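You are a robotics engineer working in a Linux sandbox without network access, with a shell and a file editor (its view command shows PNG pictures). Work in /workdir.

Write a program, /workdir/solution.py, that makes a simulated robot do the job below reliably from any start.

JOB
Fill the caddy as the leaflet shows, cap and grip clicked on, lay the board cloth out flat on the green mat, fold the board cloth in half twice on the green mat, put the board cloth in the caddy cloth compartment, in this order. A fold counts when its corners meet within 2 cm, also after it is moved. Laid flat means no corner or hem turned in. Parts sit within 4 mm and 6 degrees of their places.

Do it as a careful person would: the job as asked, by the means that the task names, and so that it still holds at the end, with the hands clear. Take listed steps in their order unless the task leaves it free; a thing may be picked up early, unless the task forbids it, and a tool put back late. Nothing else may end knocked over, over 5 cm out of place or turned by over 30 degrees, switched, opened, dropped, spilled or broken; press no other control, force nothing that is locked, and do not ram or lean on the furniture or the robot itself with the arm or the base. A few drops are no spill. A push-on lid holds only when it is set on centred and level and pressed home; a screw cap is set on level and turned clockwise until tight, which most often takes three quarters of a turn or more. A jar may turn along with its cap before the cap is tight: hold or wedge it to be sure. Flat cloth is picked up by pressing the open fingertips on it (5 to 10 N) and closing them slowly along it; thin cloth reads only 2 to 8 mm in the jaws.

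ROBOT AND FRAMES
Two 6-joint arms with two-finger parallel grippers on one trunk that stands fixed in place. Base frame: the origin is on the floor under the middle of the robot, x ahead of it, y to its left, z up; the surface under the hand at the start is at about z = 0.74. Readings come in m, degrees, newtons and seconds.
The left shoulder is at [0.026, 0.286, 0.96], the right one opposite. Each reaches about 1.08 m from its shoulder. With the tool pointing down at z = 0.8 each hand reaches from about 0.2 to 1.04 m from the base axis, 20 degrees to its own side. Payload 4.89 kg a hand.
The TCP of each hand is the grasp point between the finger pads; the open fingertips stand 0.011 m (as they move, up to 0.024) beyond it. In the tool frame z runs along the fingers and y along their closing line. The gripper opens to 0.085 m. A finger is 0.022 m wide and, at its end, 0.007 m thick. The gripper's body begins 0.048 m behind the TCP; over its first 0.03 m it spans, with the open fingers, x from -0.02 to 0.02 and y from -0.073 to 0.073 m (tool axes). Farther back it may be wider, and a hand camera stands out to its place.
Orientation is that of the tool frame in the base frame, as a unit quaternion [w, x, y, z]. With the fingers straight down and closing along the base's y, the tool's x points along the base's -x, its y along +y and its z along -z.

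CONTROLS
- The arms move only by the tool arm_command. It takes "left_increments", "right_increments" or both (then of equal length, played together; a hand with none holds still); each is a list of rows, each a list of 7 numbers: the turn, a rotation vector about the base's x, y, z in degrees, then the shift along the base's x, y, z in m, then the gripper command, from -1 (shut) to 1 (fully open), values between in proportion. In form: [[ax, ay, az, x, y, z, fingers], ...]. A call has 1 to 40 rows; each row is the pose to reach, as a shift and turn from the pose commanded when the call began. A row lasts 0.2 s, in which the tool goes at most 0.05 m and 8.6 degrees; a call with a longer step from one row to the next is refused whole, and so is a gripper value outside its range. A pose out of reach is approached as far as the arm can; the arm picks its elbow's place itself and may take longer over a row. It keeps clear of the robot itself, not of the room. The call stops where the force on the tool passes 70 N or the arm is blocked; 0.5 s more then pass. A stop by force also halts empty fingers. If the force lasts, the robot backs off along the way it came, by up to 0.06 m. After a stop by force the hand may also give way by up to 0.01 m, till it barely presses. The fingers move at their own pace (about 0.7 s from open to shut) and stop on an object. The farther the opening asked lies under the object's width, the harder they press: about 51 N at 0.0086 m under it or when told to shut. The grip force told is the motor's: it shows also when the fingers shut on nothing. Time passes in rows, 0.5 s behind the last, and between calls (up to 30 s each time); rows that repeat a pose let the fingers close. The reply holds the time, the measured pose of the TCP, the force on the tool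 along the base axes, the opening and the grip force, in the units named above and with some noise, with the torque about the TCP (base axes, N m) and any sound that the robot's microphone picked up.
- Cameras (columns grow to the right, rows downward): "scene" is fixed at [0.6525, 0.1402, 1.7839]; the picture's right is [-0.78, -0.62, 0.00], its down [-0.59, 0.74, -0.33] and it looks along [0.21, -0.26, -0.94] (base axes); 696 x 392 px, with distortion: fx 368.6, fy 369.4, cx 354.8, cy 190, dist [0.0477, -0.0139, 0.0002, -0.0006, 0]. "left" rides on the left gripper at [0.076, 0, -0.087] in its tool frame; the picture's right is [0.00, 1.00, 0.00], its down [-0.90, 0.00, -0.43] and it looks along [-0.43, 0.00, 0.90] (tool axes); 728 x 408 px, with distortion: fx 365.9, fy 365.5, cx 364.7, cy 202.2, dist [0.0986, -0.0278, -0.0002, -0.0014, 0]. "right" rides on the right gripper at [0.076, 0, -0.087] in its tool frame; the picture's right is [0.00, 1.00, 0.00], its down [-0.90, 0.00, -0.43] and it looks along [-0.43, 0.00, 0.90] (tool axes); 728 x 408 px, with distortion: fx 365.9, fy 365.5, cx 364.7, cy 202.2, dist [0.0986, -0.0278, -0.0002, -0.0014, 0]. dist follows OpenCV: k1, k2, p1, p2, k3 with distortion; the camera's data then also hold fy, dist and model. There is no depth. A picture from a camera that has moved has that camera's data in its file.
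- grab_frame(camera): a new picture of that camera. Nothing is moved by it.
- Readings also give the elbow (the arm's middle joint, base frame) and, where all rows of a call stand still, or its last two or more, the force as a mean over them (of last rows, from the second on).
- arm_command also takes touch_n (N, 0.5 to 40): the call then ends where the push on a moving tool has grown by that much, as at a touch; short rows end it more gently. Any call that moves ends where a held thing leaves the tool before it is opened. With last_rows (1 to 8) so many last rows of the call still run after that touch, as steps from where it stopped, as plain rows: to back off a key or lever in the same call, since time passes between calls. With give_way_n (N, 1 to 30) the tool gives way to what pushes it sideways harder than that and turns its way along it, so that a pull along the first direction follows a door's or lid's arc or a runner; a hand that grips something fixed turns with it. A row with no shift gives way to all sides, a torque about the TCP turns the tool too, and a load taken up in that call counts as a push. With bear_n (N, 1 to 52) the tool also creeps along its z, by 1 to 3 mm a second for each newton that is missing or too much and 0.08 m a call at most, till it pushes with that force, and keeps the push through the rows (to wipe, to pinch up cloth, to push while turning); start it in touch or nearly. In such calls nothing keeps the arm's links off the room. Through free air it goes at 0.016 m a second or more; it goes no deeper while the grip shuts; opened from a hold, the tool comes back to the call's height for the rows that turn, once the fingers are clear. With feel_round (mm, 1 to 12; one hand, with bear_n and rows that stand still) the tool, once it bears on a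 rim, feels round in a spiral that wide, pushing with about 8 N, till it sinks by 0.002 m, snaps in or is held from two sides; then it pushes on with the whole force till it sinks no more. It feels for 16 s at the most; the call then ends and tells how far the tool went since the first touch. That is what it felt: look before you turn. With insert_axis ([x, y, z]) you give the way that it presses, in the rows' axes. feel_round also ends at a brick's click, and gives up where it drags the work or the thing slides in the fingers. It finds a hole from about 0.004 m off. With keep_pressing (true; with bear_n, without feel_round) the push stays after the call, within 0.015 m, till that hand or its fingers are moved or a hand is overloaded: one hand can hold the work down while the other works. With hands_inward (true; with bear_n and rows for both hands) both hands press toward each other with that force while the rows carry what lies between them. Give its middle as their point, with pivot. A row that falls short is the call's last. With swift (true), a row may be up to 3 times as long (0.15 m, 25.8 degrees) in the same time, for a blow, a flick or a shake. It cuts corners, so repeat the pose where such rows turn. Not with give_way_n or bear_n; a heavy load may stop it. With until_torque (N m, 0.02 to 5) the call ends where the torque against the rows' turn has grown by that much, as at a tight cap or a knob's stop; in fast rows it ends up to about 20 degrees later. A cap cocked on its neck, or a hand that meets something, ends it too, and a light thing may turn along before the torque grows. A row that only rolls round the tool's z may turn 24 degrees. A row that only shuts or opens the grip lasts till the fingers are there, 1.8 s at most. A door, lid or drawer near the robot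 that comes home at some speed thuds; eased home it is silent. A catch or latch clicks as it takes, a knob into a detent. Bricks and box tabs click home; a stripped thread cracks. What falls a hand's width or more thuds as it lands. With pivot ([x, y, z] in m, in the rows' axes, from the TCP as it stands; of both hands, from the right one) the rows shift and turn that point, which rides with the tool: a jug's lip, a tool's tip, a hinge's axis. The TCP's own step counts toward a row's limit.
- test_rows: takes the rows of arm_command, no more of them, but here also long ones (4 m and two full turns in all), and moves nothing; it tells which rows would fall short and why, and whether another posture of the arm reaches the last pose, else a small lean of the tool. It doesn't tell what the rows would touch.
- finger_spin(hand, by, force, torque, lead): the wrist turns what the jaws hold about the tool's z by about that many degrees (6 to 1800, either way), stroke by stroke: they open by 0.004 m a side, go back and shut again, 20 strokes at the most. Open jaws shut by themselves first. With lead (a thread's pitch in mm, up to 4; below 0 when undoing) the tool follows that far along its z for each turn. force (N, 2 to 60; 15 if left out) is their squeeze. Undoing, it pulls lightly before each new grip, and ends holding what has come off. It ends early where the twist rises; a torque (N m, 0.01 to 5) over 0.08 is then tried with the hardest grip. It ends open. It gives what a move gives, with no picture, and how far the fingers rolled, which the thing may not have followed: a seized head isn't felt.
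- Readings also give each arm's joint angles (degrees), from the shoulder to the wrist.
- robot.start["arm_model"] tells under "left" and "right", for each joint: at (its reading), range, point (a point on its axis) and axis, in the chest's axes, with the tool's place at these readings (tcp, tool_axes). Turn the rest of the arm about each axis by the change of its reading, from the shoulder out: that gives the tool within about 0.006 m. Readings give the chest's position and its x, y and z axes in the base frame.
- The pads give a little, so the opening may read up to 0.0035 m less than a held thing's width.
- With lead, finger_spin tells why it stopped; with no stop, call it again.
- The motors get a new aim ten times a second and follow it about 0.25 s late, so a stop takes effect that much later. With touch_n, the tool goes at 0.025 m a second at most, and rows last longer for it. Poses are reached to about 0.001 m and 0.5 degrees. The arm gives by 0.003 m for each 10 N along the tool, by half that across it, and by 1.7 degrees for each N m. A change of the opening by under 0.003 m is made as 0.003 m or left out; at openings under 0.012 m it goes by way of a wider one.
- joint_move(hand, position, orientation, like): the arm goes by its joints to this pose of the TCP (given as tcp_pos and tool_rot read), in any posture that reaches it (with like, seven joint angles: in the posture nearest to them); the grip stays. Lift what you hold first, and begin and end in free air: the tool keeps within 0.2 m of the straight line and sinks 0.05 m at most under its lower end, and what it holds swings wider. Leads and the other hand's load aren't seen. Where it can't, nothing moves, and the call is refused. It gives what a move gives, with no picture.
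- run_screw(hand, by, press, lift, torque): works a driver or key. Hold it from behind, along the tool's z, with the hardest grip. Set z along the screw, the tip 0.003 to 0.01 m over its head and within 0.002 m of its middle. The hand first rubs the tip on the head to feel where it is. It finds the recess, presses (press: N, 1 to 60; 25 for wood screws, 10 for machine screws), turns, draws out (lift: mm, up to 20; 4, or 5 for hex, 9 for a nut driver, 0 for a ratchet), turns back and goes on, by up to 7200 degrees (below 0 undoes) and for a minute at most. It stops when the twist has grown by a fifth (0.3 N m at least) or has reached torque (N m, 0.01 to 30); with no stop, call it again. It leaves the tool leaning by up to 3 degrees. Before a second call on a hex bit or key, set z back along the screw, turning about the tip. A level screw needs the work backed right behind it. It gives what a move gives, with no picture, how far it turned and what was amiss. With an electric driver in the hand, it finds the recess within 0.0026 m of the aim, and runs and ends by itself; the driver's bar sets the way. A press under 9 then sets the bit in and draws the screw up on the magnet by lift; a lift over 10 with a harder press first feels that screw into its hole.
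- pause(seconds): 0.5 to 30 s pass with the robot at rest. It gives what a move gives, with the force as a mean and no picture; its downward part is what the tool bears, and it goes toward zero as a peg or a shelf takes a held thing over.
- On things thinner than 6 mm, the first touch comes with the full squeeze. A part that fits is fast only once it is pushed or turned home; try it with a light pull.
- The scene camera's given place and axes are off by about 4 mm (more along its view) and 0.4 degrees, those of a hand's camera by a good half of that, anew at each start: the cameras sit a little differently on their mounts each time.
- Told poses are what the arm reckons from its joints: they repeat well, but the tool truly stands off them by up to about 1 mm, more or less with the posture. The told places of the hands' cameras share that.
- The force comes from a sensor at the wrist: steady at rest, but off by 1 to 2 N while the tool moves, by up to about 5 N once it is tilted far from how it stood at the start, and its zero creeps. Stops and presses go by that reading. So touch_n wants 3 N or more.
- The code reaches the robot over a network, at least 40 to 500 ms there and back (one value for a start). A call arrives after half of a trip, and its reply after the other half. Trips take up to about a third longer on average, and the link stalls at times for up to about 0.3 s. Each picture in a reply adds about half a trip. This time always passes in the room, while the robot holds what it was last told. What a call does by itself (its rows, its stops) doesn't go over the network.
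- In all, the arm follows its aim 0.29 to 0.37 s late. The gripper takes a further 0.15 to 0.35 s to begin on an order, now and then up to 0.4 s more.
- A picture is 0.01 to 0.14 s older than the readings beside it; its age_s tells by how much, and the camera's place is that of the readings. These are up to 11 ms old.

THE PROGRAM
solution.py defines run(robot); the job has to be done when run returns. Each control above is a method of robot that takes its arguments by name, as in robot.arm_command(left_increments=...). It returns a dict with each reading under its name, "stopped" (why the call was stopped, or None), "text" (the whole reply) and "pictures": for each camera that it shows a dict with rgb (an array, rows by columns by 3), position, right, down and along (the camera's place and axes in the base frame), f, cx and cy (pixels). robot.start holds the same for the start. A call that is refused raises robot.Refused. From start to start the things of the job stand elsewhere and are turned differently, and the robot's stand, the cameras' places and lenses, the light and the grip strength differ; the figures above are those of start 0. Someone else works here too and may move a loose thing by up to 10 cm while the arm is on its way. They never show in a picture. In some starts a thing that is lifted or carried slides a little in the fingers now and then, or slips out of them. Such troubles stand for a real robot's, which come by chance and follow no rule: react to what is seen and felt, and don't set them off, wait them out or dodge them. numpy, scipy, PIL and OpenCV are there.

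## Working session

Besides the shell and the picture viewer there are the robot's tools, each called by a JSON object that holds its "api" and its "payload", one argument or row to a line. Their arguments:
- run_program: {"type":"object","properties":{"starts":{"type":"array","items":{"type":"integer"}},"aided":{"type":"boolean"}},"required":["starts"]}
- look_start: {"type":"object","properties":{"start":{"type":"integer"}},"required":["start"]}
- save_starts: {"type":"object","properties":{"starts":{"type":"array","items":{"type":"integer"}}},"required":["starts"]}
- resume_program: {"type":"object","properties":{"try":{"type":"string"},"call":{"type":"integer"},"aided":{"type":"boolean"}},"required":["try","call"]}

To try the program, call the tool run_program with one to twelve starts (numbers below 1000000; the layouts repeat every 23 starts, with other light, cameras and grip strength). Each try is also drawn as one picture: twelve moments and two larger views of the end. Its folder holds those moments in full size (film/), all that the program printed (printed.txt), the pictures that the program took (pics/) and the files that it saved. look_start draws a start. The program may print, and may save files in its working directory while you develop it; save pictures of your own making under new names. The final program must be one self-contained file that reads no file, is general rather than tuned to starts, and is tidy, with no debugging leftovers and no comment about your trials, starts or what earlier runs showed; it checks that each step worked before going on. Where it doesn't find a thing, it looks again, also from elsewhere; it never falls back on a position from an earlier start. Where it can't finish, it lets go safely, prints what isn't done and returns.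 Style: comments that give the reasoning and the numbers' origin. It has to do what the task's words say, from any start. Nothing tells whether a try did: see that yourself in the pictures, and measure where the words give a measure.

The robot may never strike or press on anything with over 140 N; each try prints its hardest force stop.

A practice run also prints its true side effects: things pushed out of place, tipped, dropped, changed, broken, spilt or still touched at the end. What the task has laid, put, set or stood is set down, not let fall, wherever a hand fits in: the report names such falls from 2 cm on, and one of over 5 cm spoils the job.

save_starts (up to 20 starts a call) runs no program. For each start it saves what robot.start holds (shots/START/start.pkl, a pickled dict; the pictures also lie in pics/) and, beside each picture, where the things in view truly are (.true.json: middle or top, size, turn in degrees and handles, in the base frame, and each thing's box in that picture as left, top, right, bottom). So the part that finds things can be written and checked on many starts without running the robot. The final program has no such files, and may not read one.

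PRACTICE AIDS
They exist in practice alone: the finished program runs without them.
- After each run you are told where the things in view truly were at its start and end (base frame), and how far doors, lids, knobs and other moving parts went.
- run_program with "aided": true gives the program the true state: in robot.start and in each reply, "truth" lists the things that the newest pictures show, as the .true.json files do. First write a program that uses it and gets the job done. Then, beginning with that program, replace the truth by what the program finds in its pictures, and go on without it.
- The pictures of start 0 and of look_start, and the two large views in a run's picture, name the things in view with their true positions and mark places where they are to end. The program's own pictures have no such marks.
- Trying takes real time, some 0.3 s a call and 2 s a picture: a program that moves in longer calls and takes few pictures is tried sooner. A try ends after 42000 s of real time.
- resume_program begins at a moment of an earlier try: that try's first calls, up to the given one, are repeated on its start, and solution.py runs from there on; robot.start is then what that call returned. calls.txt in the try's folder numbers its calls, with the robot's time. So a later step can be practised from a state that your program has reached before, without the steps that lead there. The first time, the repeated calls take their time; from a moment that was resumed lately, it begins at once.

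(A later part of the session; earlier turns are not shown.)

```bash
cd /workdir && cat src/c_eyes.py
```

```text
# ---------------------------------------------------------------- finding things

PARK = {LEFT: (np.array([0.55, 0.55, 1.02]), tool()), RIGHT: (np.array([0.55, -0.45, 1.02]), tool())}
TABLE_EDGE = 0.585
FOUND = 0.6     # true outlines match to 0.75 or more, wrong ones to 0.5 at the most


def sight(hand, target, spin, distance):
    """The pose whose camera looks at the target from as nearly above as the arm can reach."""
    away = unit((target - BASE[hand]) * [1, 1, 0])
    for slant in range(0, 51, 5):
        swing = turn(slant * np.cross(away, UP))
        R = swing @ tool(spin, -20)     # the target shows above the fingers
        p = target + distance * swing @ UP - R @ CAMERA
        if in_reach(hand, p, R):
            break
    return p, R


def caddy_guesses(pictures, plan):
    """Its grey gives the caddy within 2 cm; the pattern of holes and dots does the rest."""
    grey = plan.votes(pictures, 'grey', TABLE + CADDY_TOP)
    smooth = plan.blur(grey, 0.002)
    marks = np.array([mark.mean(0)[:2] for mark in CADDY_MARKS])
    between = np.vstack([marks[:8] + [0.018, 0], marks[:4] + [0, 0.016],
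                         ring(0.026, 0, *BOTTLE_HOLE[:2], count=8)[:, :2]])
    shifts = np.arange(-0.024, 0.025, 0.003)
    for patch in plan.patches(grey > 0.5, 0.02, 0.025)[:2]:
        middle, along = rectangle(patch)
        for yaw in (along - 90, along + 90):
            poses = grid(shifts, shifts, np.arange(-9, 10, 1.5)) + [*middle, yaw]
            turned = rz(poses[:, 2])[:, :2, :2].transpose(0, 2, 1)
            score = (plan.read(smooth, poses[:, None, :2] + between @ turned).mean(1)
                     - plan.read(smooth, poses[:, None, :2] + marks @ turned).mean(1))
            for pose in poses[np.argsort(-score)[[0, 5, 20]]]:
                yield Thing('caddy', at(pose, TABLE + 0.001), rz(pose[2]))


def part_guesses(name, pictures, plan):
    """Rough poses for a part, standing or lying, from where the pictures have its colour."""
    shape = SHAPES[name]
    radius, top = shape.width / 2, shape.outline[:, 2].max()
    if shape.plain:
        # Pictures from different sides agree on the colour only where the part stands.
        votes = np.mean([plan.votes(pictures, shape.colour, TABLE + z) for z in shape.plain], 0)
        for xy in plan.peaks(plan.blur(votes, 0.6 * radius) - plan.blur(votes, 2 * radius), 6, 0.008):
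            yield (Thing(name, at(xy, TABLE + RACK_FLOOR), sunk=RACK_TOP - 0.003) if name in PENS
                   else Thing(name, at(xy, TABLE)))
    mask = plan.votes(pictures, shape.colour, TABLE + (top if shape.length else radius)) > 0.5
    for patch in plan.patches(mask, 0.3 * shape.width * (shape.length or top), 0.012)[:5]:
        middle, along = rectangle(patch)
        if shape.length:
            # The black pad's foot cannot be told from its shadow.
            yield Thing(name, at(middle, TABLE), rz(along), sunk=0.009 if name == 'pad' else -1)
        else:
            for R in rz([along, along + 180]) @ ry(90):
                yield Thing(name, at(middle, TABLE + radius) - R[:, 2] * top / 2, R)


def cap_first(pen, pictures):
    """A fallen pen's outline fits either way round; its white ring tells which."""
    other = pen.posed(pen.place([0, 0, pen.shape.height]), pen.R @ rx(180)).rated(pen.match, pen.views)

    def whiteness(thing):
        band = thing.place(ring(0.003, PEN_BAND, count=6))[None]
        return sum(picture.sample(picture.project(band)).min(-1).min() for picture in pictures)

    return max(pen, other, key=whiteness)


class Eyes:
    """Keeps track of where things are. The kit is seen with the right hand's camera."""

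    def __init__(self, arms):
        self.arms = arms
        self.mounts = {camera: np.zeros(6) for camera in (*HANDS, 'scene')}
        self.things = {}    # the caddy and the loose parts
        self.load = None    # what the right hand holds, in the tool's frame
        self.fixed = np.empty((0, 4))   # balls for the pens' rack and the leaflet
        self.mat = self.dots = None

    def snap(self, camera):
        arms = self.arms
        hand = (*arms.pose(camera), arms.opening(camera)) if camera in HANDS else None
        return Picture(arms.picture(camera), self.mounts[camera], hand)

    def look(self, hand, target, spin, distance):
        self.arms.travel(hand, sight(hand, target, spin, distance))
        return self.snap(hand)

    def around(self, hand, target, distance, spins=(-70, 0, 70)):
        """Pictures of a spot from several sides, beginning with the side that is nearest."""
        if posture(hand, *self.arms.pose(hand))[1] * posture(hand, *sight(hand, target, spins[-1], distance))[1] > 0:
            spins = spins[::-1]
        return [self.look(hand, target, spin, distance) for spin in spins]

    def everything(self, *skip):
        things = list(self.things.values())
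        if 'caddy' in self.things:
            things += self.things['caddy'].carried()
        return [thing for thing in things if thing.name not in skip]

    def obstacles(self, *skip):
        return np.vstack([self.fixed, *(thing.balls() for thing in self.everything(*skip))])

    def fit(self, thing, pictures, freedom=STANDING, **options):
        others = list(self.things.values()) if thing.name == 'caddy' else self.everything()
        if self.load and len(pictures) == 1:
            others.append(self.load.out_of(*self.arms.pose(RIGHT)))
        return fit(thing, pictures, NEARLY_LEVEL if thing.name == 'caddy' else freedom, others, **options)

    def on_mat(self, p, margin):
        return (abs((p - self.mat.p) @ self.mat.R)[..., :2] < MAT_HALF + margin).all(-1)

    # ---- searching

    def kit_plan(self):
        return Plan([TABLE_EDGE, self.mat.p[1] - 0.9], [1.22, self.mat.p[1] + 0.25], 0.003)

    def sweep(self):
        """Overlapping pictures of the table from the mat's middle to its right end."""
        return [self.look(RIGHT, np.array([0.87, self.mat.p[1] + y, TABLE]), spin, 0.39) for y, spin in
                [(-0.68, 90), (-0.5, 90), (-0.32, 90), (-0.14, 90), (-0.14, -90), (-0.42, -90)]]

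    def search(self, name, pictures, plan, also=(), reaches=(10, 6, 3, 2.5)):
        """The pose that explains the pictures best, or None."""
        if name == 'caddy':
            contents = self.things[name].contents if name in self.things else ()
            guesses = [Thing(name, guess.p, guess.R, contents=contents) for guess in caddy_guesses(pictures, plan)]
        else:
            taken = [thing.balls() for thing in self.everything(name, 'caddy')]
            guesses = [guess for guess in part_guesses(name, pictures, plan)
                       if all(room_between(guess.balls(), balls) > -0.012 for balls in taken)] + [*also]

        def worth(thing):
            return thing.match * min(thing.views / 1.2, 1) ** 0.5

        fits = sorted((self.fit(guess, pictures, STANDING if guess.upright else LYING, reaches=reaches)
                       for guess in guesses), key=worth)
        if fits and name != 'caddy' and worth(fits[-1]) < FOUND + 0.05:     # it may lean on something
            leaning = [self.fit(guess, pictures, ANY_WAY, reaches=(14, 10, 6, 4, 3, 2.5)) for guess in fits[-3:]]
            fits += [thing for thing in sorted(leaning, key=worth) if worth(thing) > worth(fits[-1]) + 0.15]
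        dbg('  search', name, ['%.2f/%.1f' % (f.match, f.views) for f in fits[::-1][:4]], fits[-1].p if fits else None, fits[-1].R[2, 2] if fits else None)  #DBG
        if not fits or worth(fits[-1]) < FOUND:
            return None
        best = fits[-1]
        return cap_first(best, pictures) if name in PENS and not best.upright else best

    def find(self, name, also=()):
        """Look for a thing where it was, then all over the kit's side of the table."""
        found = None
        if name in self.things:
            spot = self.things[name].place([0, 0.1, 0] if name == 'caddy' else [0, 0, 0])
            pictures = self.around(RIGHT, at(spot, TABLE + 0.02), 0.36)
            found = self.search(name, pictures, self.kit_plan(), also)
        found = found or self.search(name, self.sweep(), self.kit_plan(), also)
        if not found:
            raise Trouble(f'the {name} is nowhere to be seen')
        self.things[name] = found
        self.audit(name)  #DBG
        return found

    def check(self, name, picture):
        """Whether the picture has a thing about where it was; if so, its place is brought up to date."""
        before = self.things[name]
        now = self.fit(before, [picture], reaches=(10, 6, 3, 2.5))
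        dbg('  check', name, 'match %.2f views %.2f' % (now.match, now.views), ((now.p - before.p) * 1000).round(1), '%.1f' % wrap(now.yaw - before.yaw))  #DBG
        if now.views < (2.5 if name == 'caddy' else 0.3):
            return True     # too little of it is in view to say otherwise
        if now.match >= FOUND:
            self.things[name] = now
        self.audit(name)  #DBG
        return now.match >= FOUND

    def audit(self, name, thing=None, tag='audit'):  #DBG
        thing = thing or self.things[name]; key = {'caddy': 'caddy', 'pad': 'pad', 'grip': 'grip', 'bottle': 'bottle', 'cap': 'cap'}.get(name, 'pen')  #DBG
        c = thing.place([0, 0, 0.018 if name == 'caddy' else 0.0115 if name == 'pad' else thing.shape.height / 2])  #DBG
        t = min((t for t in self.arms.truth or () if t['name'].endswith(key) and 'centre' in t), key=lambda t: norm(t['centre'] - c), default=None)  #DBG
        if t: e = c - t['centre']; dbg('   ', tag, name, 'err', (e * 1000).round(1), 'tilt', t['tilt'], 'yaw %.1f' % wrap(thing.yaw - t['yaw'], 180) if key in ('caddy', 'pad', 'grip') else '', 'BAD' if norm(e) > 0.003 else '')  #DBG

    # ---- the first look

    def find_mat(self, scene):
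        plan = Plan([TABLE_EDGE, -0.5], [1.2, 0.8], 0.003)
        patches = plan.patches(plan.votes([scene], 'mat', MAT_Z) > 0.5, 0.03, 0.01)
        if not patches:
            raise Trouble('the mat is nowhere to be seen')
        # The caddy may hide much of its right side, so the guess goes by the left and far edges.
        corner = np.percentile(patches[0], 99.5, axis=0)
        self.mat = fit(Thing('mat', at(corner - MAT_HALF, MAT_Z)), [scene], STANDING)

    def find_leaflet(self, scene):
        """Its print gives the line on which the leaflet stands; from there it leans back by 35 degrees."""
        plan = Plan(self.mat.p[:2] + [MAT_HALF[0] + 0.01, -0.7], [1.3, self.mat.p[1] + 0.4], 0.004)
        for thing in self.everything():
            balls = thing.balls()[:, None]
            scene.cover(scene.free, np.vstack(balls[..., :3] + (balls[..., 3:] + 0.015) * ring(1, 0, count=8)))
        ink = plan.votes([scene], 'ink', TABLE)
        for patch in plan.patches(cv2.dilate(ink, plan.disc(0.035)), 0.03, 0.01)[:1]:
            xy = patch[plan.read(ink, patch) > 0]
            # Of the lines that touch the print from in front, the foot is the nearest to its middle.
            R = min(rz(np.arange(-20, 21)), key=lambda R: -np.percentile((xy - xy.mean(0)) @ R[:2, 0], 1))
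            depth, along = (xy @ R[:2, :2]).T
            foot = np.percentile(depth, 1) - 0.015
            span = along[depth < foot + 0.11]
            y, z = grid(np.arange(span.min() - 0.02, span.max() + 0.03, 0.03), np.arange(0.01, 0.27, 0.03)).T
            centres = np.c_[foot + 0.02 + 0.7 * z, y, TABLE + z] @ R.T
            self.fixed = np.vstack([self.fixed, np.c_[centres, np.full(len(z), 0.02)]])

    def read_dots(self, pictures):
        """Which pen goes into which hole."""
        spots = self.things['caddy'].place(DOTS)[None]
        votes = np.array([sum(looks(SHAPES[pen].colour, picture.sample(picture.project(spots)))[0]
                              & (picture.sample(picture.project(spots), picture.free)[0] > 0)
                              for picture in pictures) for pen in PENS])
        self.dots = [PENS[k] for k in linear_sum_assignment(-votes.T)[1]]

    def survey(self):
        self.arms.go(PARK, hold=1)
        scene = self.snap('scene')
        self.find_mat(scene)
        pictures, plan = self.sweep(), self.kit_plan()
        caddy = self.search('caddy', pictures, plan, reaches=(10, 6, 5)) or self.find('caddy')
        # Close-ups of the holes from three sides tell how the camera sits on its mount.
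        pictures += self.around(RIGHT, caddy.place([0, 0.11, CADDY_TOP]), 0.25, (-90, 0, 90))
        self.things['caddy'] = fit(caddy, pictures, NEARLY_LEVEL, reaches=(8, 5, 3, 2.5, 2.5), calibrate=True)
        self.read_dots(pictures)
        # Things of a colour of their own come first; they then rule out wrong guesses for the others.
        parts = ('grip', *PENS[1:], 'pad', 'bottle', PENS[0], 'cap')
        for name in parts:
            found = self.search(name, pictures, plan)
            if found:
                self.things[name] = found
        for name in parts:
            self.things[name] = self.fit(self.things[name], pictures) if name in self.things else self.find(name)
        feet = np.array([self.things[pen].p[:2] for pen in PENS])
        middle, along = rectangle(feet)
        reach = norm(feet - middle).max() + 0.009
        rack = [[*(middle + t * heading(along)), TABLE + 0.015, 0.019] for t in np.linspace(-reach, reach, 13)]
        self.fixed = np.array(rack)
        self.find_leaflet(scene)
```

```bash
cd /workdir && cat src/d_kit.py src/t_kit.py
```

```text
# ---------------------------------------------------------------- filling the caddy

CLEAR_Z = TABLE + 0.155   # the pens, tallest on the table, reach up 0.14
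UNDER = {'grip': 'pad', 'cap': 'bottle'}    # what clicks onto what
AMPLE = 0.012             # room beyond this is not worth a more awkward pose


def choose(hand, P, R, cost, gap, balls, load=None):
    """The best of these hand poses, and a straight way from it up above everything.

    `load` is a held Thing in the tool's frame. Returns (index, way up, room) or None.
    """
    index = np.flatnonzero(in_reach(hand, P, R) & (lowest(P, R, gap) > TABLE + 0.0015))
    if not len(index):
        return None
    balls = balls[norm(balls[:, :2] - P[:, :2].mean(0)) < 0.3]
    index = index[np.argsort(cost[index])][:4000]
    room = np.concatenate([clearance(hand, P[part], R[part], gap, balls)
                           for part in np.array_split(index, len(index) // 400 + 1)])

    def price(k, room):
        return cost[k] + 8000 * np.maximum(AMPLE - room, 0)

    best = None
    slants = grid([0, -0.015, -0.035, -0.06, -0.1], [0, -0.03, 0.03, -0.08, 0.08])
    shares = np.linspace(0.12, 1, 8)
    for j in np.argsort(price(index, room))[:40]:
        k = index[j]
        if best and price(k, room[j]) >= best[0]:
            break
        carried = np.empty((0, 4))
        if load is not None:
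            carried = load.out_of(P[k], R[k]).balls()
        bottom = min([lowest(P[k], R[k], gap), *(carried[:, 2] - carried[:, 3])])
        for slant in slants:
            way = at(slant, max(CLEAR_Z - bottom, 0.03))
            path, same = P[k] + shares[:, None] * way, np.repeat(R[k][None], len(shares), 0)
            if not in_reach(hand, path, same).all():
                continue
            free = min(room[j], clearance(hand, path, same, gap, balls).min())
            if load is not None:
                free = min(free, *(0.006 + room_between(carried + [*(share * way), 0], balls)
                                   for share in shares[1:]))
            total = price(k, free) + 60 * norm(slant)
            if best is None or total < best[0]:
                best = (total, k, way, free)
    return best[1:] if best else None


class Slipped(Exception):
    """The part is no longer in the jaws."""


class Kit:
    """Puts the parts into the caddy with the right hand."""

    def __init__(self, arms, eyes):
        self.arms, self.eyes = arms, eyes
        self.things = eyes.things

    def travel(self, pose, gap):
        """Go to a pose above everything, from another such pose."""
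        self.arms.gap[RIGHT] = gap
        self.arms.travel(RIGHT, pose)

    def carry(self, *poses, **options):
        """Move with the load, and make sure that it is still there."""
        arms, load = self.arms, self.eyes.load
        done = arms.move(RIGHT, *poses, **options)
        self.things[load.name] = load.out_of(*arms.pose(RIGHT))
        # The jaws are asked to go 7 mm under its width, and only get there without it.
        if arms.opening(RIGHT) < load.shape.width - 0.005 or 'left the tool' in arms.last['text']:
            raise Slipped
        return done

    def rise(self):
        """Open a little, and go straight up until the hand is above everything."""
        arms = self.arms
        self.eyes.load = None
        arms.grip({RIGHT: min(arms.gap[RIGHT] + 0.017, OPEN)}, hold=1)
        p, R = arms.pose(RIGHT)
        found = choose(RIGHT, p[None], R[None], np.zeros(1), arms.gap[RIGHT], self.eyes.fixed)
        arms.move(RIGHT, (p + (found[1] if found else [-0.05, 0, 0.15]), R), step=0.03)

    # ---- taking

    def grasps(self, part):
        """Hand poses that take a part, their costs, the opening, and which hold it squarely."""
        shape = part.shape
        if shape.length:
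            # The jaws close across a box; it comes round to them if they are a little askew.
            spin, lean, roll, flip, back = grid(
                np.arange(-30, 31, 6), np.arange(-54, 55, 3), [0, -8, 8], [0, 180], [0, 0.02, -0.02, 0.035, -0.035]).T
            gap, cost = shape.width + 0.022, abs(spin) + 300 * abs(back) + 0.3 * abs(lean)
            square = (spin == 0) & (roll == 0) & (back == 0)
        else:
            spin, lean, roll, flip = grid(
                np.arange(-180, 180, 5), np.arange(0, 61, 3), [0, -8, 8, -16, 16], [0, 180]).T
            # What has fallen over is taken half way between, so that the hand can stand it up.
            gap, cost = shape.width + 0.014, 0.3 * abs(lean - (0 if part.upright else 42))
            square, back = (roll == 0) & (part.upright or bool(shape.grip_z)), 0 * spin
        R = tool(spin, lean, roll) @ rz(flip)
        # The pads' middle, 5 mm beyond the TCP, goes on the part's axis.
        P = -0.005 * R[:, :, 2] * [1, 1, 0] + back[:, None] * [1, 0, 0]
        if shape.grip_z:
            P[:, 2] = shape.grip_z
        else:
            # Low parts are held by their upper part, so that the fingers clear their seat.
            slope = tip(shape.width) * R[:, 2, 2] - 0.011 * abs(R[:, 2, 0])
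            P[:, 2] = np.where(square & (abs(lean) < 25), 0.0065, 0.003) - slope + gap / 2 * abs(R[:, 2, 1])
        P, R = part.place(P), part.R @ R
        if not part.upright:
            floor = part.place(shape.outline)[:, 2].min()
            P[:, 2] += np.maximum(floor + 0.002 - lowest(P, R, shape.width), 0)
            cost = cost + 100 * abs(R[:, 2, 1])     # both fingers have to get down beside it
        return P, R, cost + abs(roll) + 15 * ~square + 0.02 * abs(posture(RIGHT, P, R)[1]), gap, square

    def plan_take(self, part):
        """The hand's pose and opening, its way up, the room it has, and if it holds squarely."""
        P, R, cost, gap, square = self.grasps(part)
        if part.name in PENS:
            cost = cost + 30 * (R[:, 2, 2] < -0.97)   # a lean of 14 degrees reaches every hole
        balls = self.eyes.obstacles(part.name)
        found = choose(RIGHT, P, R, cost, gap, balls)
        if found is None:
            return None
        k = found[0]
        found = choose(RIGHT, P[[k]], R[[k]], cost[[k]], gap, balls, part.into(P[k], R[k])) or found
        return P[k], R[k], gap, found[1], found[2], square[k]

    def approach(self, name):
        """Bring the open hand to just above a part, looking twice that it is still there."""
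        arms, eyes = self.arms, self.eyes
        for _ in range(5):
            part = self.things[name]
            plan = self.plan_take(part)
            if plan is None or plan[4] < 0.001:
                raise Trouble(f'there is no room to take the {name}')
            p, R, gap, way, room, square = plan
            dbg('take', name, part.p, 'lean %.0f' % np.degrees(np.arccos(-R[2, 2])), 'roll %.0f' % posture(RIGHT, p, R)[1], way, room, square)  #DBG
            self.travel((p + way, R), gap)
            grasp = (p - part.middle, R)
            for share in (0.3, None):
                seen = eyes.check(name, eyes.snap(RIGHT))
                now = self.things[name]
                if not seen or norm(now.p - part.p) > 0.006:
                    break
                swing = rz(wrap(now.yaw - part.yaw) if part.shape.length else 0)
                p, R = now.middle + swing @ grasp[0], swing @ grasp[1]
                if share is None:
                    return p, R, way, square
                arms.move(RIGHT, (p + share * way, R), step=0.035, hold=1)
            dbg('MOVED', name, seen, loud=True)  #DBG
            arms.move(RIGHT, (p + way, R))
            if not seen:
                eyes.find(name)
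        raise Trouble(f'the {name} does not keep still')

    def take(self, name):
        """Grip a part and lift it clear. True if it sits squarely in the jaws."""
        arms = self.arms
        p, R, way, square = self.approach(name)
        part = self.things[name]
        arms.move(RIGHT, (p + 0.02 * unit(way), R), step=0.03)
        arms.move(RIGHT, (p, R), touch_n=6)
        dbg('  at', arms.pos(RIGHT) - p, arms.force(RIGHT))  #DBG
        if norm(arms.pos(RIGHT) - p) > 0.004:
            raise Slipped   # a finger has landed on something
        arms.grip({RIGHT: part.shape.width - 0.007}, rows=2, hold=2)
        dbg('  held', arms.opening(RIGHT), arms.last['right_grasp_force'], arms.force(RIGHT), arms.pos(RIGHT) - p)  #DBG
        p, R = arms.pose(RIGHT)
        self.eyes.load = load = Thing(name, part.p, part.R).into(p, R)
        if abs(arms.opening(RIGHT) - part.shape.width + 0.001) > 0.004:
            raise Slipped
        load.p[1] -= load.middle[1] if square else 0    # the jaws have centred it
        first = 0.032 if part.sunk > 0.02 else 0.004    # straight up out of a hole
        self.carry((p + first * UP, R), (p + way, R), step=0.03)
        return square

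    def check_load(self, picture):
        """Allow for a part that has slid down in the jaws. False if it has come askew."""
        pose = self.arms.pose(RIGHT)
        held = self.eyes.load.out_of(*pose)
        now = max((fit(held.moved(np.array([0, 0, -slid, 0, 0, 0])), [picture], IN_HAND)
                   for slid in (0, 0.004, 0.009)), key=lambda thing: round(thing.match, 1))
        dbg('  load', held.name, 'match %.2f views %.2f' % (now.match, now.views), ((now.p - held.p) * 1000).round(1))  #DBG
        self.eyes.audit(held.name, held, 'inhand')  #DBG
        if now.match >= FOUND and abs(now.p[2] - held.p[2]) > 0.003:
            self.eyes.load = now.into(*pose)
        return now.match >= 0.5 or now.views < 0.1

    # ---- putting

    def plan_put(self, goal, skip=()):
        """The hand pose that holds the load at its goal, and the way down to it."""
        load = self.eyes.load
        turns = np.array([0., 180.]) if load.shape.length else np.arange(0., 360., 5)
        R = goal.R @ rz(turns) @ load.R.T
        P = goal.p - R @ load.p
        cost = 0.05 * abs(posture(RIGHT, P, R)[1] - posture(RIGHT, *self.arms.pose(RIGHT))[1])
        balls = self.eyes.obstacles(load.name, *skip)
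        found = choose(RIGHT, P, R, cost, load.shape.width + 0.01, balls, load)
        if found is None or found[2] < 0.002:
            return None
        return P[found[0]], R[found[0]], found[1]

    def let_go(self, way):
        arms = self.arms
        arms.grip({RIGHT: self.eyes.load.shape.width + 0.01}, hold=1)
        self.eyes.load = None
        p = arms.pos(RIGHT)
        arms.move(RIGHT, (p + 0.015 * UP, None), (p + way, None), step=0.03, hold=1)

    def free_spot(self, name):
        spots = grid(np.arange(0.66, 0.87, 0.02), self.eyes.mat.p[1] - np.arange(0.2, 0.8, 0.02), [TABLE])
        balls = self.eyes.obstacles(name)
        free = (norm(spots[:, None, :2] - balls[:, :2]) - balls[:, 3]).min(1)
        caddy = self.things['caddy']
        free[(abs((spots - caddy.p) @ caddy.R)[:, :2] < CADDY_HALF).all(1)] = 0
        free[self.eyes.on_mat(spots, 0.07)] = 0
        return spots[np.argmax(np.minimum(free, 0.13) - 0.05 * norm(spots - [0.78, -0.4, TABLE]))]

    def set_down(self):
        """Stand the held part on a free spot nearby, to take it again more squarely."""
        load = self.eyes.load
        goal = Thing(load.name, self.free_spot(load.name), rz(load.out_of(*self.arms.pose(RIGHT)).yaw),
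                     sunk=0.009 if load.name == 'pad' else -1)
        plan = self.plan_put(goal)
        if plan is None:
            raise Trouble(f'there is no room to set the {load.name} down')
        p, R, way = plan
        self.carry((p + way, R))
        self.carry((p + 0.025 * UP, R), step=0.035)
        self.carry((p - 0.01 * UP, R), touch_n=3)
        dbg('  set down', load.name, goal.p, self.arms.pos(RIGHT) - p)  #DBG
        self.let_go(way)
        self.things[load.name] = goal

    def seat(self, name):
        """Where a part belongs, and how deep it sinks on its way there."""
        caddy = self.things['caddy']
        level = rz(caddy.yaw)
        if name in UNDER:
            under = next(thing for thing in caddy.carried() if thing.name == UNDER[name])
            height, depth = (0.0145, 0.009) if name == 'grip' else (0.091, 0.025)
            return Thing(name, under.p + height * UP, rz(under.yaw)), depth
        spot = (RECESS if name == 'pad' else BOTTLE_HOLE if name == 'bottle'
                else PEN_HOLES[self.eyes.dots.index(name)])
        depth = CADDY_TOP - spot[2]
        return Thing(name, caddy.place(at(spot, CADDY_TOP)) - depth * UP, level, sunk=depth + 0.002), depth

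    def click(self, name):
        """Press the held part home; it takes up to 45 N. True once the click is heard."""
        arms = self.arms
        arms.heard = ''
        for force in (20, 50):
            arms.send({RIGHT: [arms.pose(RIGHT)] * 6}, bear_n=force, insert_axis=[0, 0, -1])
            dbg('  press', name, force, arms.pos(RIGHT), arms.force(RIGHT), arms.opening(RIGHT), '|', arms.last['text'].split('time:')[0][:300], [l for l in arms.last['text'].split('\n') if 'sound' in l or 'click' in l])  #DBG
            if 'click' in arms.heard:
                break
        arms.shift(RIGHT, arms.force(RIGHT) * 0.0003)   # take the push off: the arm gives 0.3 mm a newton
        return 'click' in arms.heard

    def insert(self):
        """Put the held part into its seat. False if the hand cannot get there as it holds it."""
        arms, eyes = self.arms, self.eyes
        name = eyes.load.name
        skip = ('caddy', UNDER.get(name))
        for _ in range(4):
            plan = self.plan_put(self.seat(name)[0], skip)
            if plan is None:
                return False
            p, R, way = plan
            dbg('put', name, p, 'roll %.0f' % posture(RIGHT, p, R)[1], way)  #DBG
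            caddy = self.things['caddy']
            aside = -0.04 * caddy.R[:, 1] if eyes.load.shape.length else 0   # a box would hide the holes
            self.carry((p + way + aside, R), hold=1)
            picture = eyes.snap(RIGHT)
            if not self.check_load(picture):
                return False
            if not eyes.check('caddy', picture):
                eyes.find('caddy')
            elif norm(self.things['caddy'].p - caddy.p) < 0.006:
                # A second look from close by leaves the least of the camera's error.
                goal, depth = self.seat(name)
                above = min((R for R in self.turned_like(goal, R)), key=lambda Q: norm(turn_of(Q @ R.T)))
                p, R = goal.p - above @ eyes.load.p, above
                self.carry((p + way, R), (p + (depth + 0.025) * UP, R), step=0.03, hold=1)
                if eyes.check('caddy', eyes.snap(RIGHT)) and norm(self.seat(name)[0].p - goal.p) < 0.004:
                    break
                self.carry((p + way, R))
                eyes.find('caddy')
            dbg('MOVED caddy', loud=True)  #DBG
        else:
            raise Trouble('the caddy does not keep still')
        goal, depth = self.seat(name)
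        p = goal.p - R @ eyes.load.p
        self.carry((p + (depth + 0.008) * UP, R), step=0.02)
        self.carry((p - 0.004 * UP, R), touch_n=4, hold=1)
        dbg('  touch', name, arms.pos(RIGHT) - p, arms.force(RIGHT))  #DBG
        if arms.pos(RIGHT)[2] - p[2] > max(0.004, min(depth - 0.004, 0.007)):   # it stands on a rim
            arms.send({RIGHT: [arms.pose(RIGHT)] * 3}, bear_n=8, feel_round=3, insert_axis=[0, 0, -1])
            dbg('  felt', name, arms.pos(RIGHT) - p, arms.force(RIGHT), arms.opening(RIGHT))  #DBG
        if name in UNDER:
            dbg('  CLICK', name, self.click(name), arms.pos(RIGHT) - p, loud=True)  #DBG
        else:
            arms.shift(RIGHT, arms.force(RIGHT) * 0.0003)
        self.let_go(way)
        self.things[name] = goal
        return True

    def turned_like(self, goal, R):
        """The hand's orientations near R that hold the load as its goal lies."""
        load = self.eyes.load
        return goal.R @ rz([0, 180]) @ load.R.T if load.shape.length else [R]

    def in_place(self, name):
        """Whether a part is within the 4 mm and 6 degrees allowed; from then on the caddy carries it."""
        part, goal, caddy = self.things[name], self.seat(name)[0], self.things['caddy']
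        askew = abs(wrap(part.yaw - goal.yaw, 180)) if part.shape.length else 0
        if norm(part.p - goal.p) > 0.0035 or part.R[2, 2] < np.cos(np.radians(5)) or askew > 5:
            return False
        caddy.contents = (*caddy.contents, self.things.pop(name).into(caddy.p, caddy.R))
        return True

    def fit(self, name):
        eyes = self.eyes
        for _ in range(7):
            try:
                if not (self.take(name) and self.insert()):
                    self.set_down()
                    continue
                picture = eyes.snap(RIGHT)
                if eyes.check(name, picture) and eyes.check('caddy', picture) and self.in_place(name):
                    return
                dbg('NOT IN PLACE', name, loud=True)  #DBG
            except Slipped:
                dbg('SLIPPED', name, self.arms.last['time'], self.arms.pos(RIGHT), loud=True)  #DBG
                self.rise()
            eyes.find(name, also=[self.seat(name)[0]])
            dbg('   found', name, self.things[name].p, self.things[name].R[2, 2], loud=True)  #DBG
            if self.in_place(name):
                return
        raise Trouble(f'the {name} is not in its place')

    # ---- the caddy

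    def slide_caddy(self, stops):
        """Hold the compartment's wall and slide the caddy through these (x, y, yaw)."""
        arms, eyes, caddy = self.arms, self.eyes, self.things['caddy']
        holds = [(caddy.place([x, y, 0.037]), spin) for x, y, spin in
                 [(-0.1025, -0.02, 90), (0.1025, -0.02, 90), (-0.1025, -0.09, 90), (0.1025, -0.09, 90),
                  (0, -0.1535, 0)]]
        P = np.array([p for p, _ in holds for _ in range(14)])
        R = np.array([tool(caddy.yaw + spin + flip, lean) for _, spin in holds
                      for flip in (0, 180) for lean in (0, -10, 10, -20, 20, -30, 30)])
        cost = 100 * (1 + R[:, 2, 2]) + 30 * norm(P - caddy.p)
        poses, start = [], np.array([*caddy.p[:2], caddy.yaw])
        for stop in stops:
            stop = np.array([*stop[:2], start[2] + wrap(stop[2] - start[2])])
            count = int(max(norm(stop[:2] - start[:2]) / 0.02, abs(stop[2] - start[2]) / 6)) + 1
            poses += [start + (stop - start) * k / count for k in range(1, count + 1)]
            start = stop
        moved = [(at(s, caddy.p[2]) + (P - caddy.p) @ rz(s[2] - caddy.yaw).T, rz(s[2] - caddy.yaw) @ R)
                 for s in poses]
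        rolls = np.array([posture(RIGHT, *pose)[1] for pose in [(P, R), *moved]])
        fine = np.all([in_reach(RIGHT, *pose) for pose in moved], 0) & (abs(np.diff(rolls, axis=0)).max(0) < 90)
        found = fine.any() and choose(RIGHT, P[fine], R[fine], cost[fine], 0.03, eyes.obstacles('caddy'))
        if not found:
            raise Trouble('there is no hold on the caddy')
        k, way = np.flatnonzero(fine)[found[0]], found[1]
        self.travel((P[k] + way, R[k]), 0.03)
        arms.move(RIGHT, (P[k] + 0.03 * UP, R[k]), step=0.035)
        held = arms.move(RIGHT, (P[k], R[k]), touch_n=6)
        if held:
            arms.grip({RIGHT: 0}, rows=2, hold=2)
            dbg('wall', arms.opening(RIGHT), arms.force(RIGHT), arms.pos(RIGHT) - P[k])  #DBG
            # The wall is 5 mm thick, and pulls sideways only if it is not where it was seen.
            held = 0.002 < arms.opening(RIGHT) < 0.007
        if held:
            arms.send({RIGHT: [(p[k], r[k]) for p, r in moved + moved[-1:]]})
            dbg('slid', arms.force(RIGHT), arms.torque(RIGHT))  #DBG
            self.things['caddy'] = caddy.into(P[k], R[k]).out_of(*arms.pose(RIGHT))
        arms.grip({RIGHT: 0.03}, hold=1)
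        p = arms.pos(RIGHT)
        arms.move(RIGHT, (p + 0.03 * UP, None), (p + [-0.02, 0, 0.155], None))
        self.see_caddy()

    def see_caddy(self):
        """Look at the block from the compartment's side, where the pens hide least of it."""
        caddy = self.things['caddy']
        self.arms.gap[RIGHT] = OPEN
        picture = self.eyes.look(RIGHT, caddy.place([0, 0.12, CADDY_TOP]), np.clip(wrap(caddy.yaw + 90), -90, 90), 0.3)
        if not self.eyes.check('caddy', picture):
            self.eyes.find('caddy')

    def draw_caddy_near(self):
        """Slide the caddy, past the loose parts, until an upright hand reaches its block."""
        caddy = self.things['caddy']
        others = self.eyes.obstacles('caddy', *(thing.name for thing in caddy.contents))
        now = min(room_between(caddy.balls(), others), 0.012) - 0.002
        best = None
        for by in grid(np.arange(-0.16, 0.01, 0.02), np.arange(-0.1, 0.11, 0.02), [0]):
            far = [norm((caddy.place(spot) + by - BASE[RIGHT])[:2]) - limit for spot, limit in
                   [(RECESS, 0.87), (BOTTLE_HOLE, 0.87), (PEN_HOLES[0], 0.935), (PEN_HOLES[3], 0.935)]]
            cost = norm(by) + 10 * max(0, *far)
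            # Its middle stays well on the table.
            if caddy.p[0] + by[0] > 0.7 and (best is None or cost < best[0]) and all(
                    room_between(caddy.balls() + [*(by * share), 0], others) > now
                    for share in (0.25, 0.5, 0.75, 1)):
                best = (cost, by)
        if best and norm(best[1]) > 0.005:
            self.slide_caddy([(*(caddy.p + best[1])[:2], caddy.yaw)])

    def fill(self):
        self.draw_caddy_near()
        order = ['pad', 'grip', 'bottle', 'cap', *self.eyes.dots]
        while order:
            name = order[0]
            plan = self.plan_take(self.things[name])
            if plan is None or plan[4] < 0.004:
                # Pens that box a part in have to go first.
                name = min((pen for pen in order if pen in PENS), default=name,
                           key=lambda pen: norm(self.things[pen].p - self.things[name].p))
                dbg('boxed in', order[0], loud=True)  #DBG
            self.fit(name)
            order.remove(name)

    def park_caddy(self):
        """Slide the caddy off the mat and turn its compartment toward the robot."""
        y = self.eyes.mat.p[1]
        goal, free = (0.755, y - 0.295, -90), (0.73, y - 0.365)     # there it can turn without touching
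        for _ in range(5):
            caddy = self.things['caddy']
            off = wrap(goal[2] - caddy.yaw)
            if norm(caddy.p[:2] - goal[:2]) < 0.008 and abs(off) < 2.5:
                return
            yaw = caddy.yaw + np.clip(off, -100, 100)   # the wrist cannot follow a half turn
            stops = [(free[0], caddy.p[1], caddy.yaw), (*free, caddy.yaw), (*free, yaw)] if abs(off) > 6 else [
                (goal[0], caddy.p[1], yaw)]
            self.slide_caddy(stops + [goal] * int(abs(off) <= 100))
        raise Trouble('the caddy is not off the mat')
def run(robot):
    arms = Arms(robot); eyes = Eyes(arms); kit = Kit(arms, eyes)
    try:
        eyes.survey(); kit.fill(); kit.park_caddy()
        print('DONE')
    except Trouble as e:
        print('TROUBLE', e)
    arms.move(RIGHT, PARK[RIGHT])
```

```bash
cd /workdir && dev/build.sh a_base.py z_dbg.py b_things.py c_see.py c_eyes.py d_kit.py t_kit.py
```

```text
1364 ../solution.py
```

{"api": "run_program", "payload": {
  "starts": [0,7,22,5],
  "aided": true
}}

```text
start 0: the program ran to its end; ended at 424 s after 210 calls; force stops 0; side effects: none; picture: runs/043_start0/film.png
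truly, at the start (base frame, m): kit caddy middle [0.789, -0.145, 0.76], turned -145.0 degrees; kit pen middle [0.945, -0.478, 0.812], turned -90.0 degrees; kit pen middle [0.945, -0.386, 0.812], turned -90.0 degrees; kit pen middle [0.945, -0.524, 0.812], turned -90.0 degrees; kit pen middle [0.945, -0.432, 0.812], turned -90.0 degrees; cleaner bottle middle [0.655, -0.416, 0.798], turned 12.0 degrees; eraser pad middle [1.045, -0.431, 0.751], turned 72.0 degrees; spray cap middle [0.698, -0.48, 0.755], turned 83.0 degrees; eraser grip middle [0.811, -0.456, 0.751], turned -10.0 degrees; board cloth middle [0.79, 0.314, 0.761], its own corners [[0.676, 0.291, 0.743], [0.779, 0.32, 0.741], [0.885, 0.412, 0.741], [0.739, 0.26, 0.794]], 20% lying open; green mat top [0.835, 0.058, 0.742], turned -90.0 degrees; caddy cloth compartment top [0.759, -0.103, 0.746], turned -145.0 degrees
truly, at the end (base frame, m): kit caddy middle [0.756, -0.236, 0.758], turned -90.0 degrees; kit pen middle [0.891, -0.155, 0.812], turned -11.0 degrees; kit pen middle [0.891, -0.191, 0.812], turned 41.0 degrees; kit pen middle [0.89, -0.228, 0.812], turned -2.0 degrees; kit pen middle [0.89, -0.263, 0.812], turned 5.0 degrees; cleaner bottle middle [0.86, -0.31, 0.803], turned 85.0 degrees; eraser pad middle [0.839, -0.203, 0.782], turned 89.0 degrees; spray cap middle [0.86, -0.311, 0.852], turned 162.0 degrees; eraser grip middle [0.839, -0.203, 0.797], turned 89.0 degrees; board cloth middle [0.79, 0.314, 0.761], its own corners [[0.676, 0.291, 0.743], [0.779, 0.32, 0.741], [0.885, 0.412, 0.741], [0.739, 0.26, 0.794]], 20% lying open; green mat top [0.835, 0.058, 0.742], turned -90.0 degrees; caddy cloth compartment top [0.704, -0.236, 0.744], turned -90.0 degrees
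SLIPPED pad 65.1000 [ 1.0503 -0.4135  0.7735]
   found pad [ 1.0465 -0.4313  0.74  ] 1.0000
  CLICK grip False [ 0.0026  0.0007 -0.0157]
  CLICK cap False [ 0.002   0.0002 -0.009 ]
DONE

start 7: the program ran to its end; ended at 422 s after 192 calls; force stops 0; side effects: none; picture: runs/043_start7/film.png
truly, at the start (base frame, m): kit caddy middle [0.852, -0.168, 0.758], turned 89.0 degrees; kit pen middle [0.945, -0.428, 0.812], turned -90.0 degrees; kit pen middle [0.945, -0.336, 0.812], turned -90.0 degrees; kit pen middle [0.945, -0.474, 0.812], turned -90.0 degrees; kit pen middle [0.945, -0.382, 0.812], turned -90.0 degrees; cleaner bottle middle [0.76, -0.556, 0.798], turned 147.0 degrees; eraser pad middle [0.667, -0.383, 0.751], turned -44.0 degrees; spray cap middle [0.872, -0.501, 0.755], turned 79.0 degrees; eraser grip middle [0.817, -0.414, 0.751], turned -89.0 degrees; board cloth middle [0.788, 0.344, 0.759], its own corners [[0.676, 0.307, 0.741], [0.779, 0.323, 0.741], [0.885, 0.449, 0.741], [0.791, 0.267, 0.744]], 26% lying open; green mat top [0.835, 0.108, 0.742], turned -90.0 degrees; caddy cloth compartment top [0.904, -0.169, 0.744], turned 89.0 degrees
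truly, at the end (base frame, m): kit caddy middle [0.755, -0.183, 0.758], turned -90.0 degrees; kit pen middle [0.889, -0.101, 0.812], turned 104.0 degrees; kit pen middle [0.889, -0.137, 0.812], turned 60.0 degrees; kit pen middle [0.889, -0.173, 0.812], turned 19.0 degrees; kit pen middle [0.889, -0.209, 0.812], turned 29.0 degrees; cleaner bottle middle [0.86, -0.257, 0.803], turned 2.0 degrees; eraser pad middle [0.836, -0.15, 0.782], turned 90.0 degrees; spray cap middle [0.86, -0.257, 0.852], turned -66.0 degrees; eraser grip middle [0.836, -0.15, 0.797], turned 90.0 degrees; board cloth middle [0.788, 0.344, 0.759], its own corners [[0.676, 0.307, 0.741], [0.779, 0.323, 0.741], [0.885, 0.449, 0.741], [0.791, 0.267, 0.744]], 26% lying open; green mat top [0.835, 0.108, 0.742], turned -90.0 degrees; caddy cloth compartment top [0.703, -0.183, 0.744], turned -90.0 degrees
  CLICK grip False [ 0.0033 -0.0066 -0.0101]
  CLICK cap False [ 0.0016  0.0005 -0.0112]
DONE

start 22: the program ran to its end; ended at 131 s after 70 calls; force stops 0; side effects: none; picture: runs/043_start22/film.png
truly, at the start (base frame, m): kit caddy middle [0.828, -0.1, 0.76], turned -70.0 degrees; kit pen middle [0.945, -0.428, 0.812], turned -90.0 degrees; kit pen middle [0.945, -0.336, 0.812], turned -90.0 degrees; kit pen middle [0.945, -0.474, 0.812], turned -90.0 degrees; kit pen middle [0.945, -0.382, 0.812], turned -90.0 degrees; cleaner bottle middle [0.842, -0.543, 0.798], turned -91.0 degrees; eraser pad middle [0.645, -0.319, 0.751], turned 151.0 degrees; spray cap middle [0.68, -0.435, 0.755], turned 51.0 degrees; eraser grip middle [0.831, -0.327, 0.751], turned -60.0 degrees; board cloth middle [0.815, 0.403, 0.761], its own corners [[0.741, 0.312, 0.744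], [0.815, 0.401, 0.741], [0.82, 0.545, 0.741], [0.841, 0.337, 0.757]], 20% lying open; green mat top [0.835, 0.108, 0.742], turned -90.0 degrees; caddy cloth compartment top [0.779, -0.118, 0.745], turned -70.0 degrees
truly, at the end (base frame, m): kit caddy middle [0.75, -0.099, 0.76], turned -70.0 degrees; kit pen middle [0.945, -0.428, 0.812], turned -90.0 degrees; kit pen middle [0.945, -0.336, 0.812], turned -90.0 degrees; kit pen middle [0.945, -0.474, 0.812], turned -90.0 degrees; kit pen middle [0.945, -0.382, 0.812], turned -90.0 degrees; cleaner bottle middle [0.842, -0.543, 0.798], turned -91.0 degrees; eraser pad middle [0.691, -0.261, 0.769], turned 117.0 degrees; spray cap middle [0.68, -0.435, 0.755], turned 51.0 degrees; eraser grip middle [0.831, -0.327, 0.751], turned -60.0 degrees; board cloth middle [0.815, 0.403, 0.761], its own corners [[0.741, 0.312, 0.744], [0.815, 0.401, 0.741], [0.82, 0.545, 0.741], [0.841, 0.337, 0.757]], 20% lying open; green mat top [0.835, 0.108, 0.742], turned -90.0 degrees; caddy cloth compartment top [0.701, -0.117, 0.745], turned -70.0 degrees
SLIPPED pad 73.0000 [ 0.7045 -0.2011  0.9171]
   found pad [ 0.8132 -0.0439  0.7741] 1.0000
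MOVED pad False
TROUBLE the pad is nowhere to be seen

start 5: the program ran to its end; ended at 188 s after 111 calls; force stops 0; side effects: none; picture: runs/043_start5/film.png
truly, at the start (base frame, m): kit caddy middle [0.852, -0.216, 0.759], turned 103.0 degrees; kit pen middle [0.945, -0.528, 0.812], turned -90.0 degrees; kit pen middle [0.945, -0.436, 0.812], turned -90.0 degrees; kit pen middle [0.945, -0.574, 0.812], turned -90.0 degrees; kit pen middle [0.945, -0.482, 0.812], turned -90.0 degrees; cleaner bottle middle [0.652, -0.519, 0.798], turned 86.0 degrees; eraser pad middle [0.814, -0.468, 0.751], turned 1.0 degrees; spray cap middle [0.998, -0.539, 0.755], turned -129.0 degrees; eraser grip middle [0.866, -0.66, 0.751], turned -68.0 degrees; board cloth middle [0.836, 0.192, 0.763], its own corners [[0.731, 0.125, 0.745], [0.826, 0.184, 0.741], [0.894, 0.309, 0.743], [0.846, 0.125, 0.743]], 22% lying open; green mat top [0.835, 0.008, 0.742], turned -90.0 degrees; caddy cloth compartment top [0.903, -0.204, 0.746], turned 103.0 degrees
truly, at the end (base frame, m): kit caddy middle [0.852, -0.216, 0.759], turned 103.0 degrees; kit pen middle [0.945, -0.528, 0.812], turned -90.0 degrees; kit pen middle [0.945, -0.436, 0.812], turned -90.0 degrees; kit pen middle [0.945, -0.574, 0.812], turned -90.0 degrees; kit pen middle [0.945, -0.482, 0.812], turned -90.0 degrees; cleaner bottle middle [0.652, -0.519, 0.798], turned 86.0 degrees; eraser pad middle [0.78, -0.268, 0.783], turned 103.0 degrees; spray cap middle [0.998, -0.539, 0.755], turned -129.0 degrees; eraser grip middle [0.78, -0.268, 0.798], turned -77.0 degrees; board cloth middle [0.836, 0.192, 0.763], its own corners [[0.731, 0.125, 0.745], [0.826, 0.184, 0.741], [0.894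, 0.309, 0.743], [0.846, 0.125, 0.743]], 22% lying open; green mat top [0.835, 0.008, 0.742], turned -90.0 degrees; caddy cloth compartment top [0.903, -0.204, 0.746], turned 103.0 degrees
NOT IN PLACE pad
   found pad [ 0.7794 -0.2689  0.7738] 1.0000
  CLICK grip False [ 0.0014  0.0001 -0.0107]
MOVED bottle False
MOVED bottle False
MOVED bottle False
MOVED bottle False
MOVED bottle False
TROUBLE the bottle does not keep still
```

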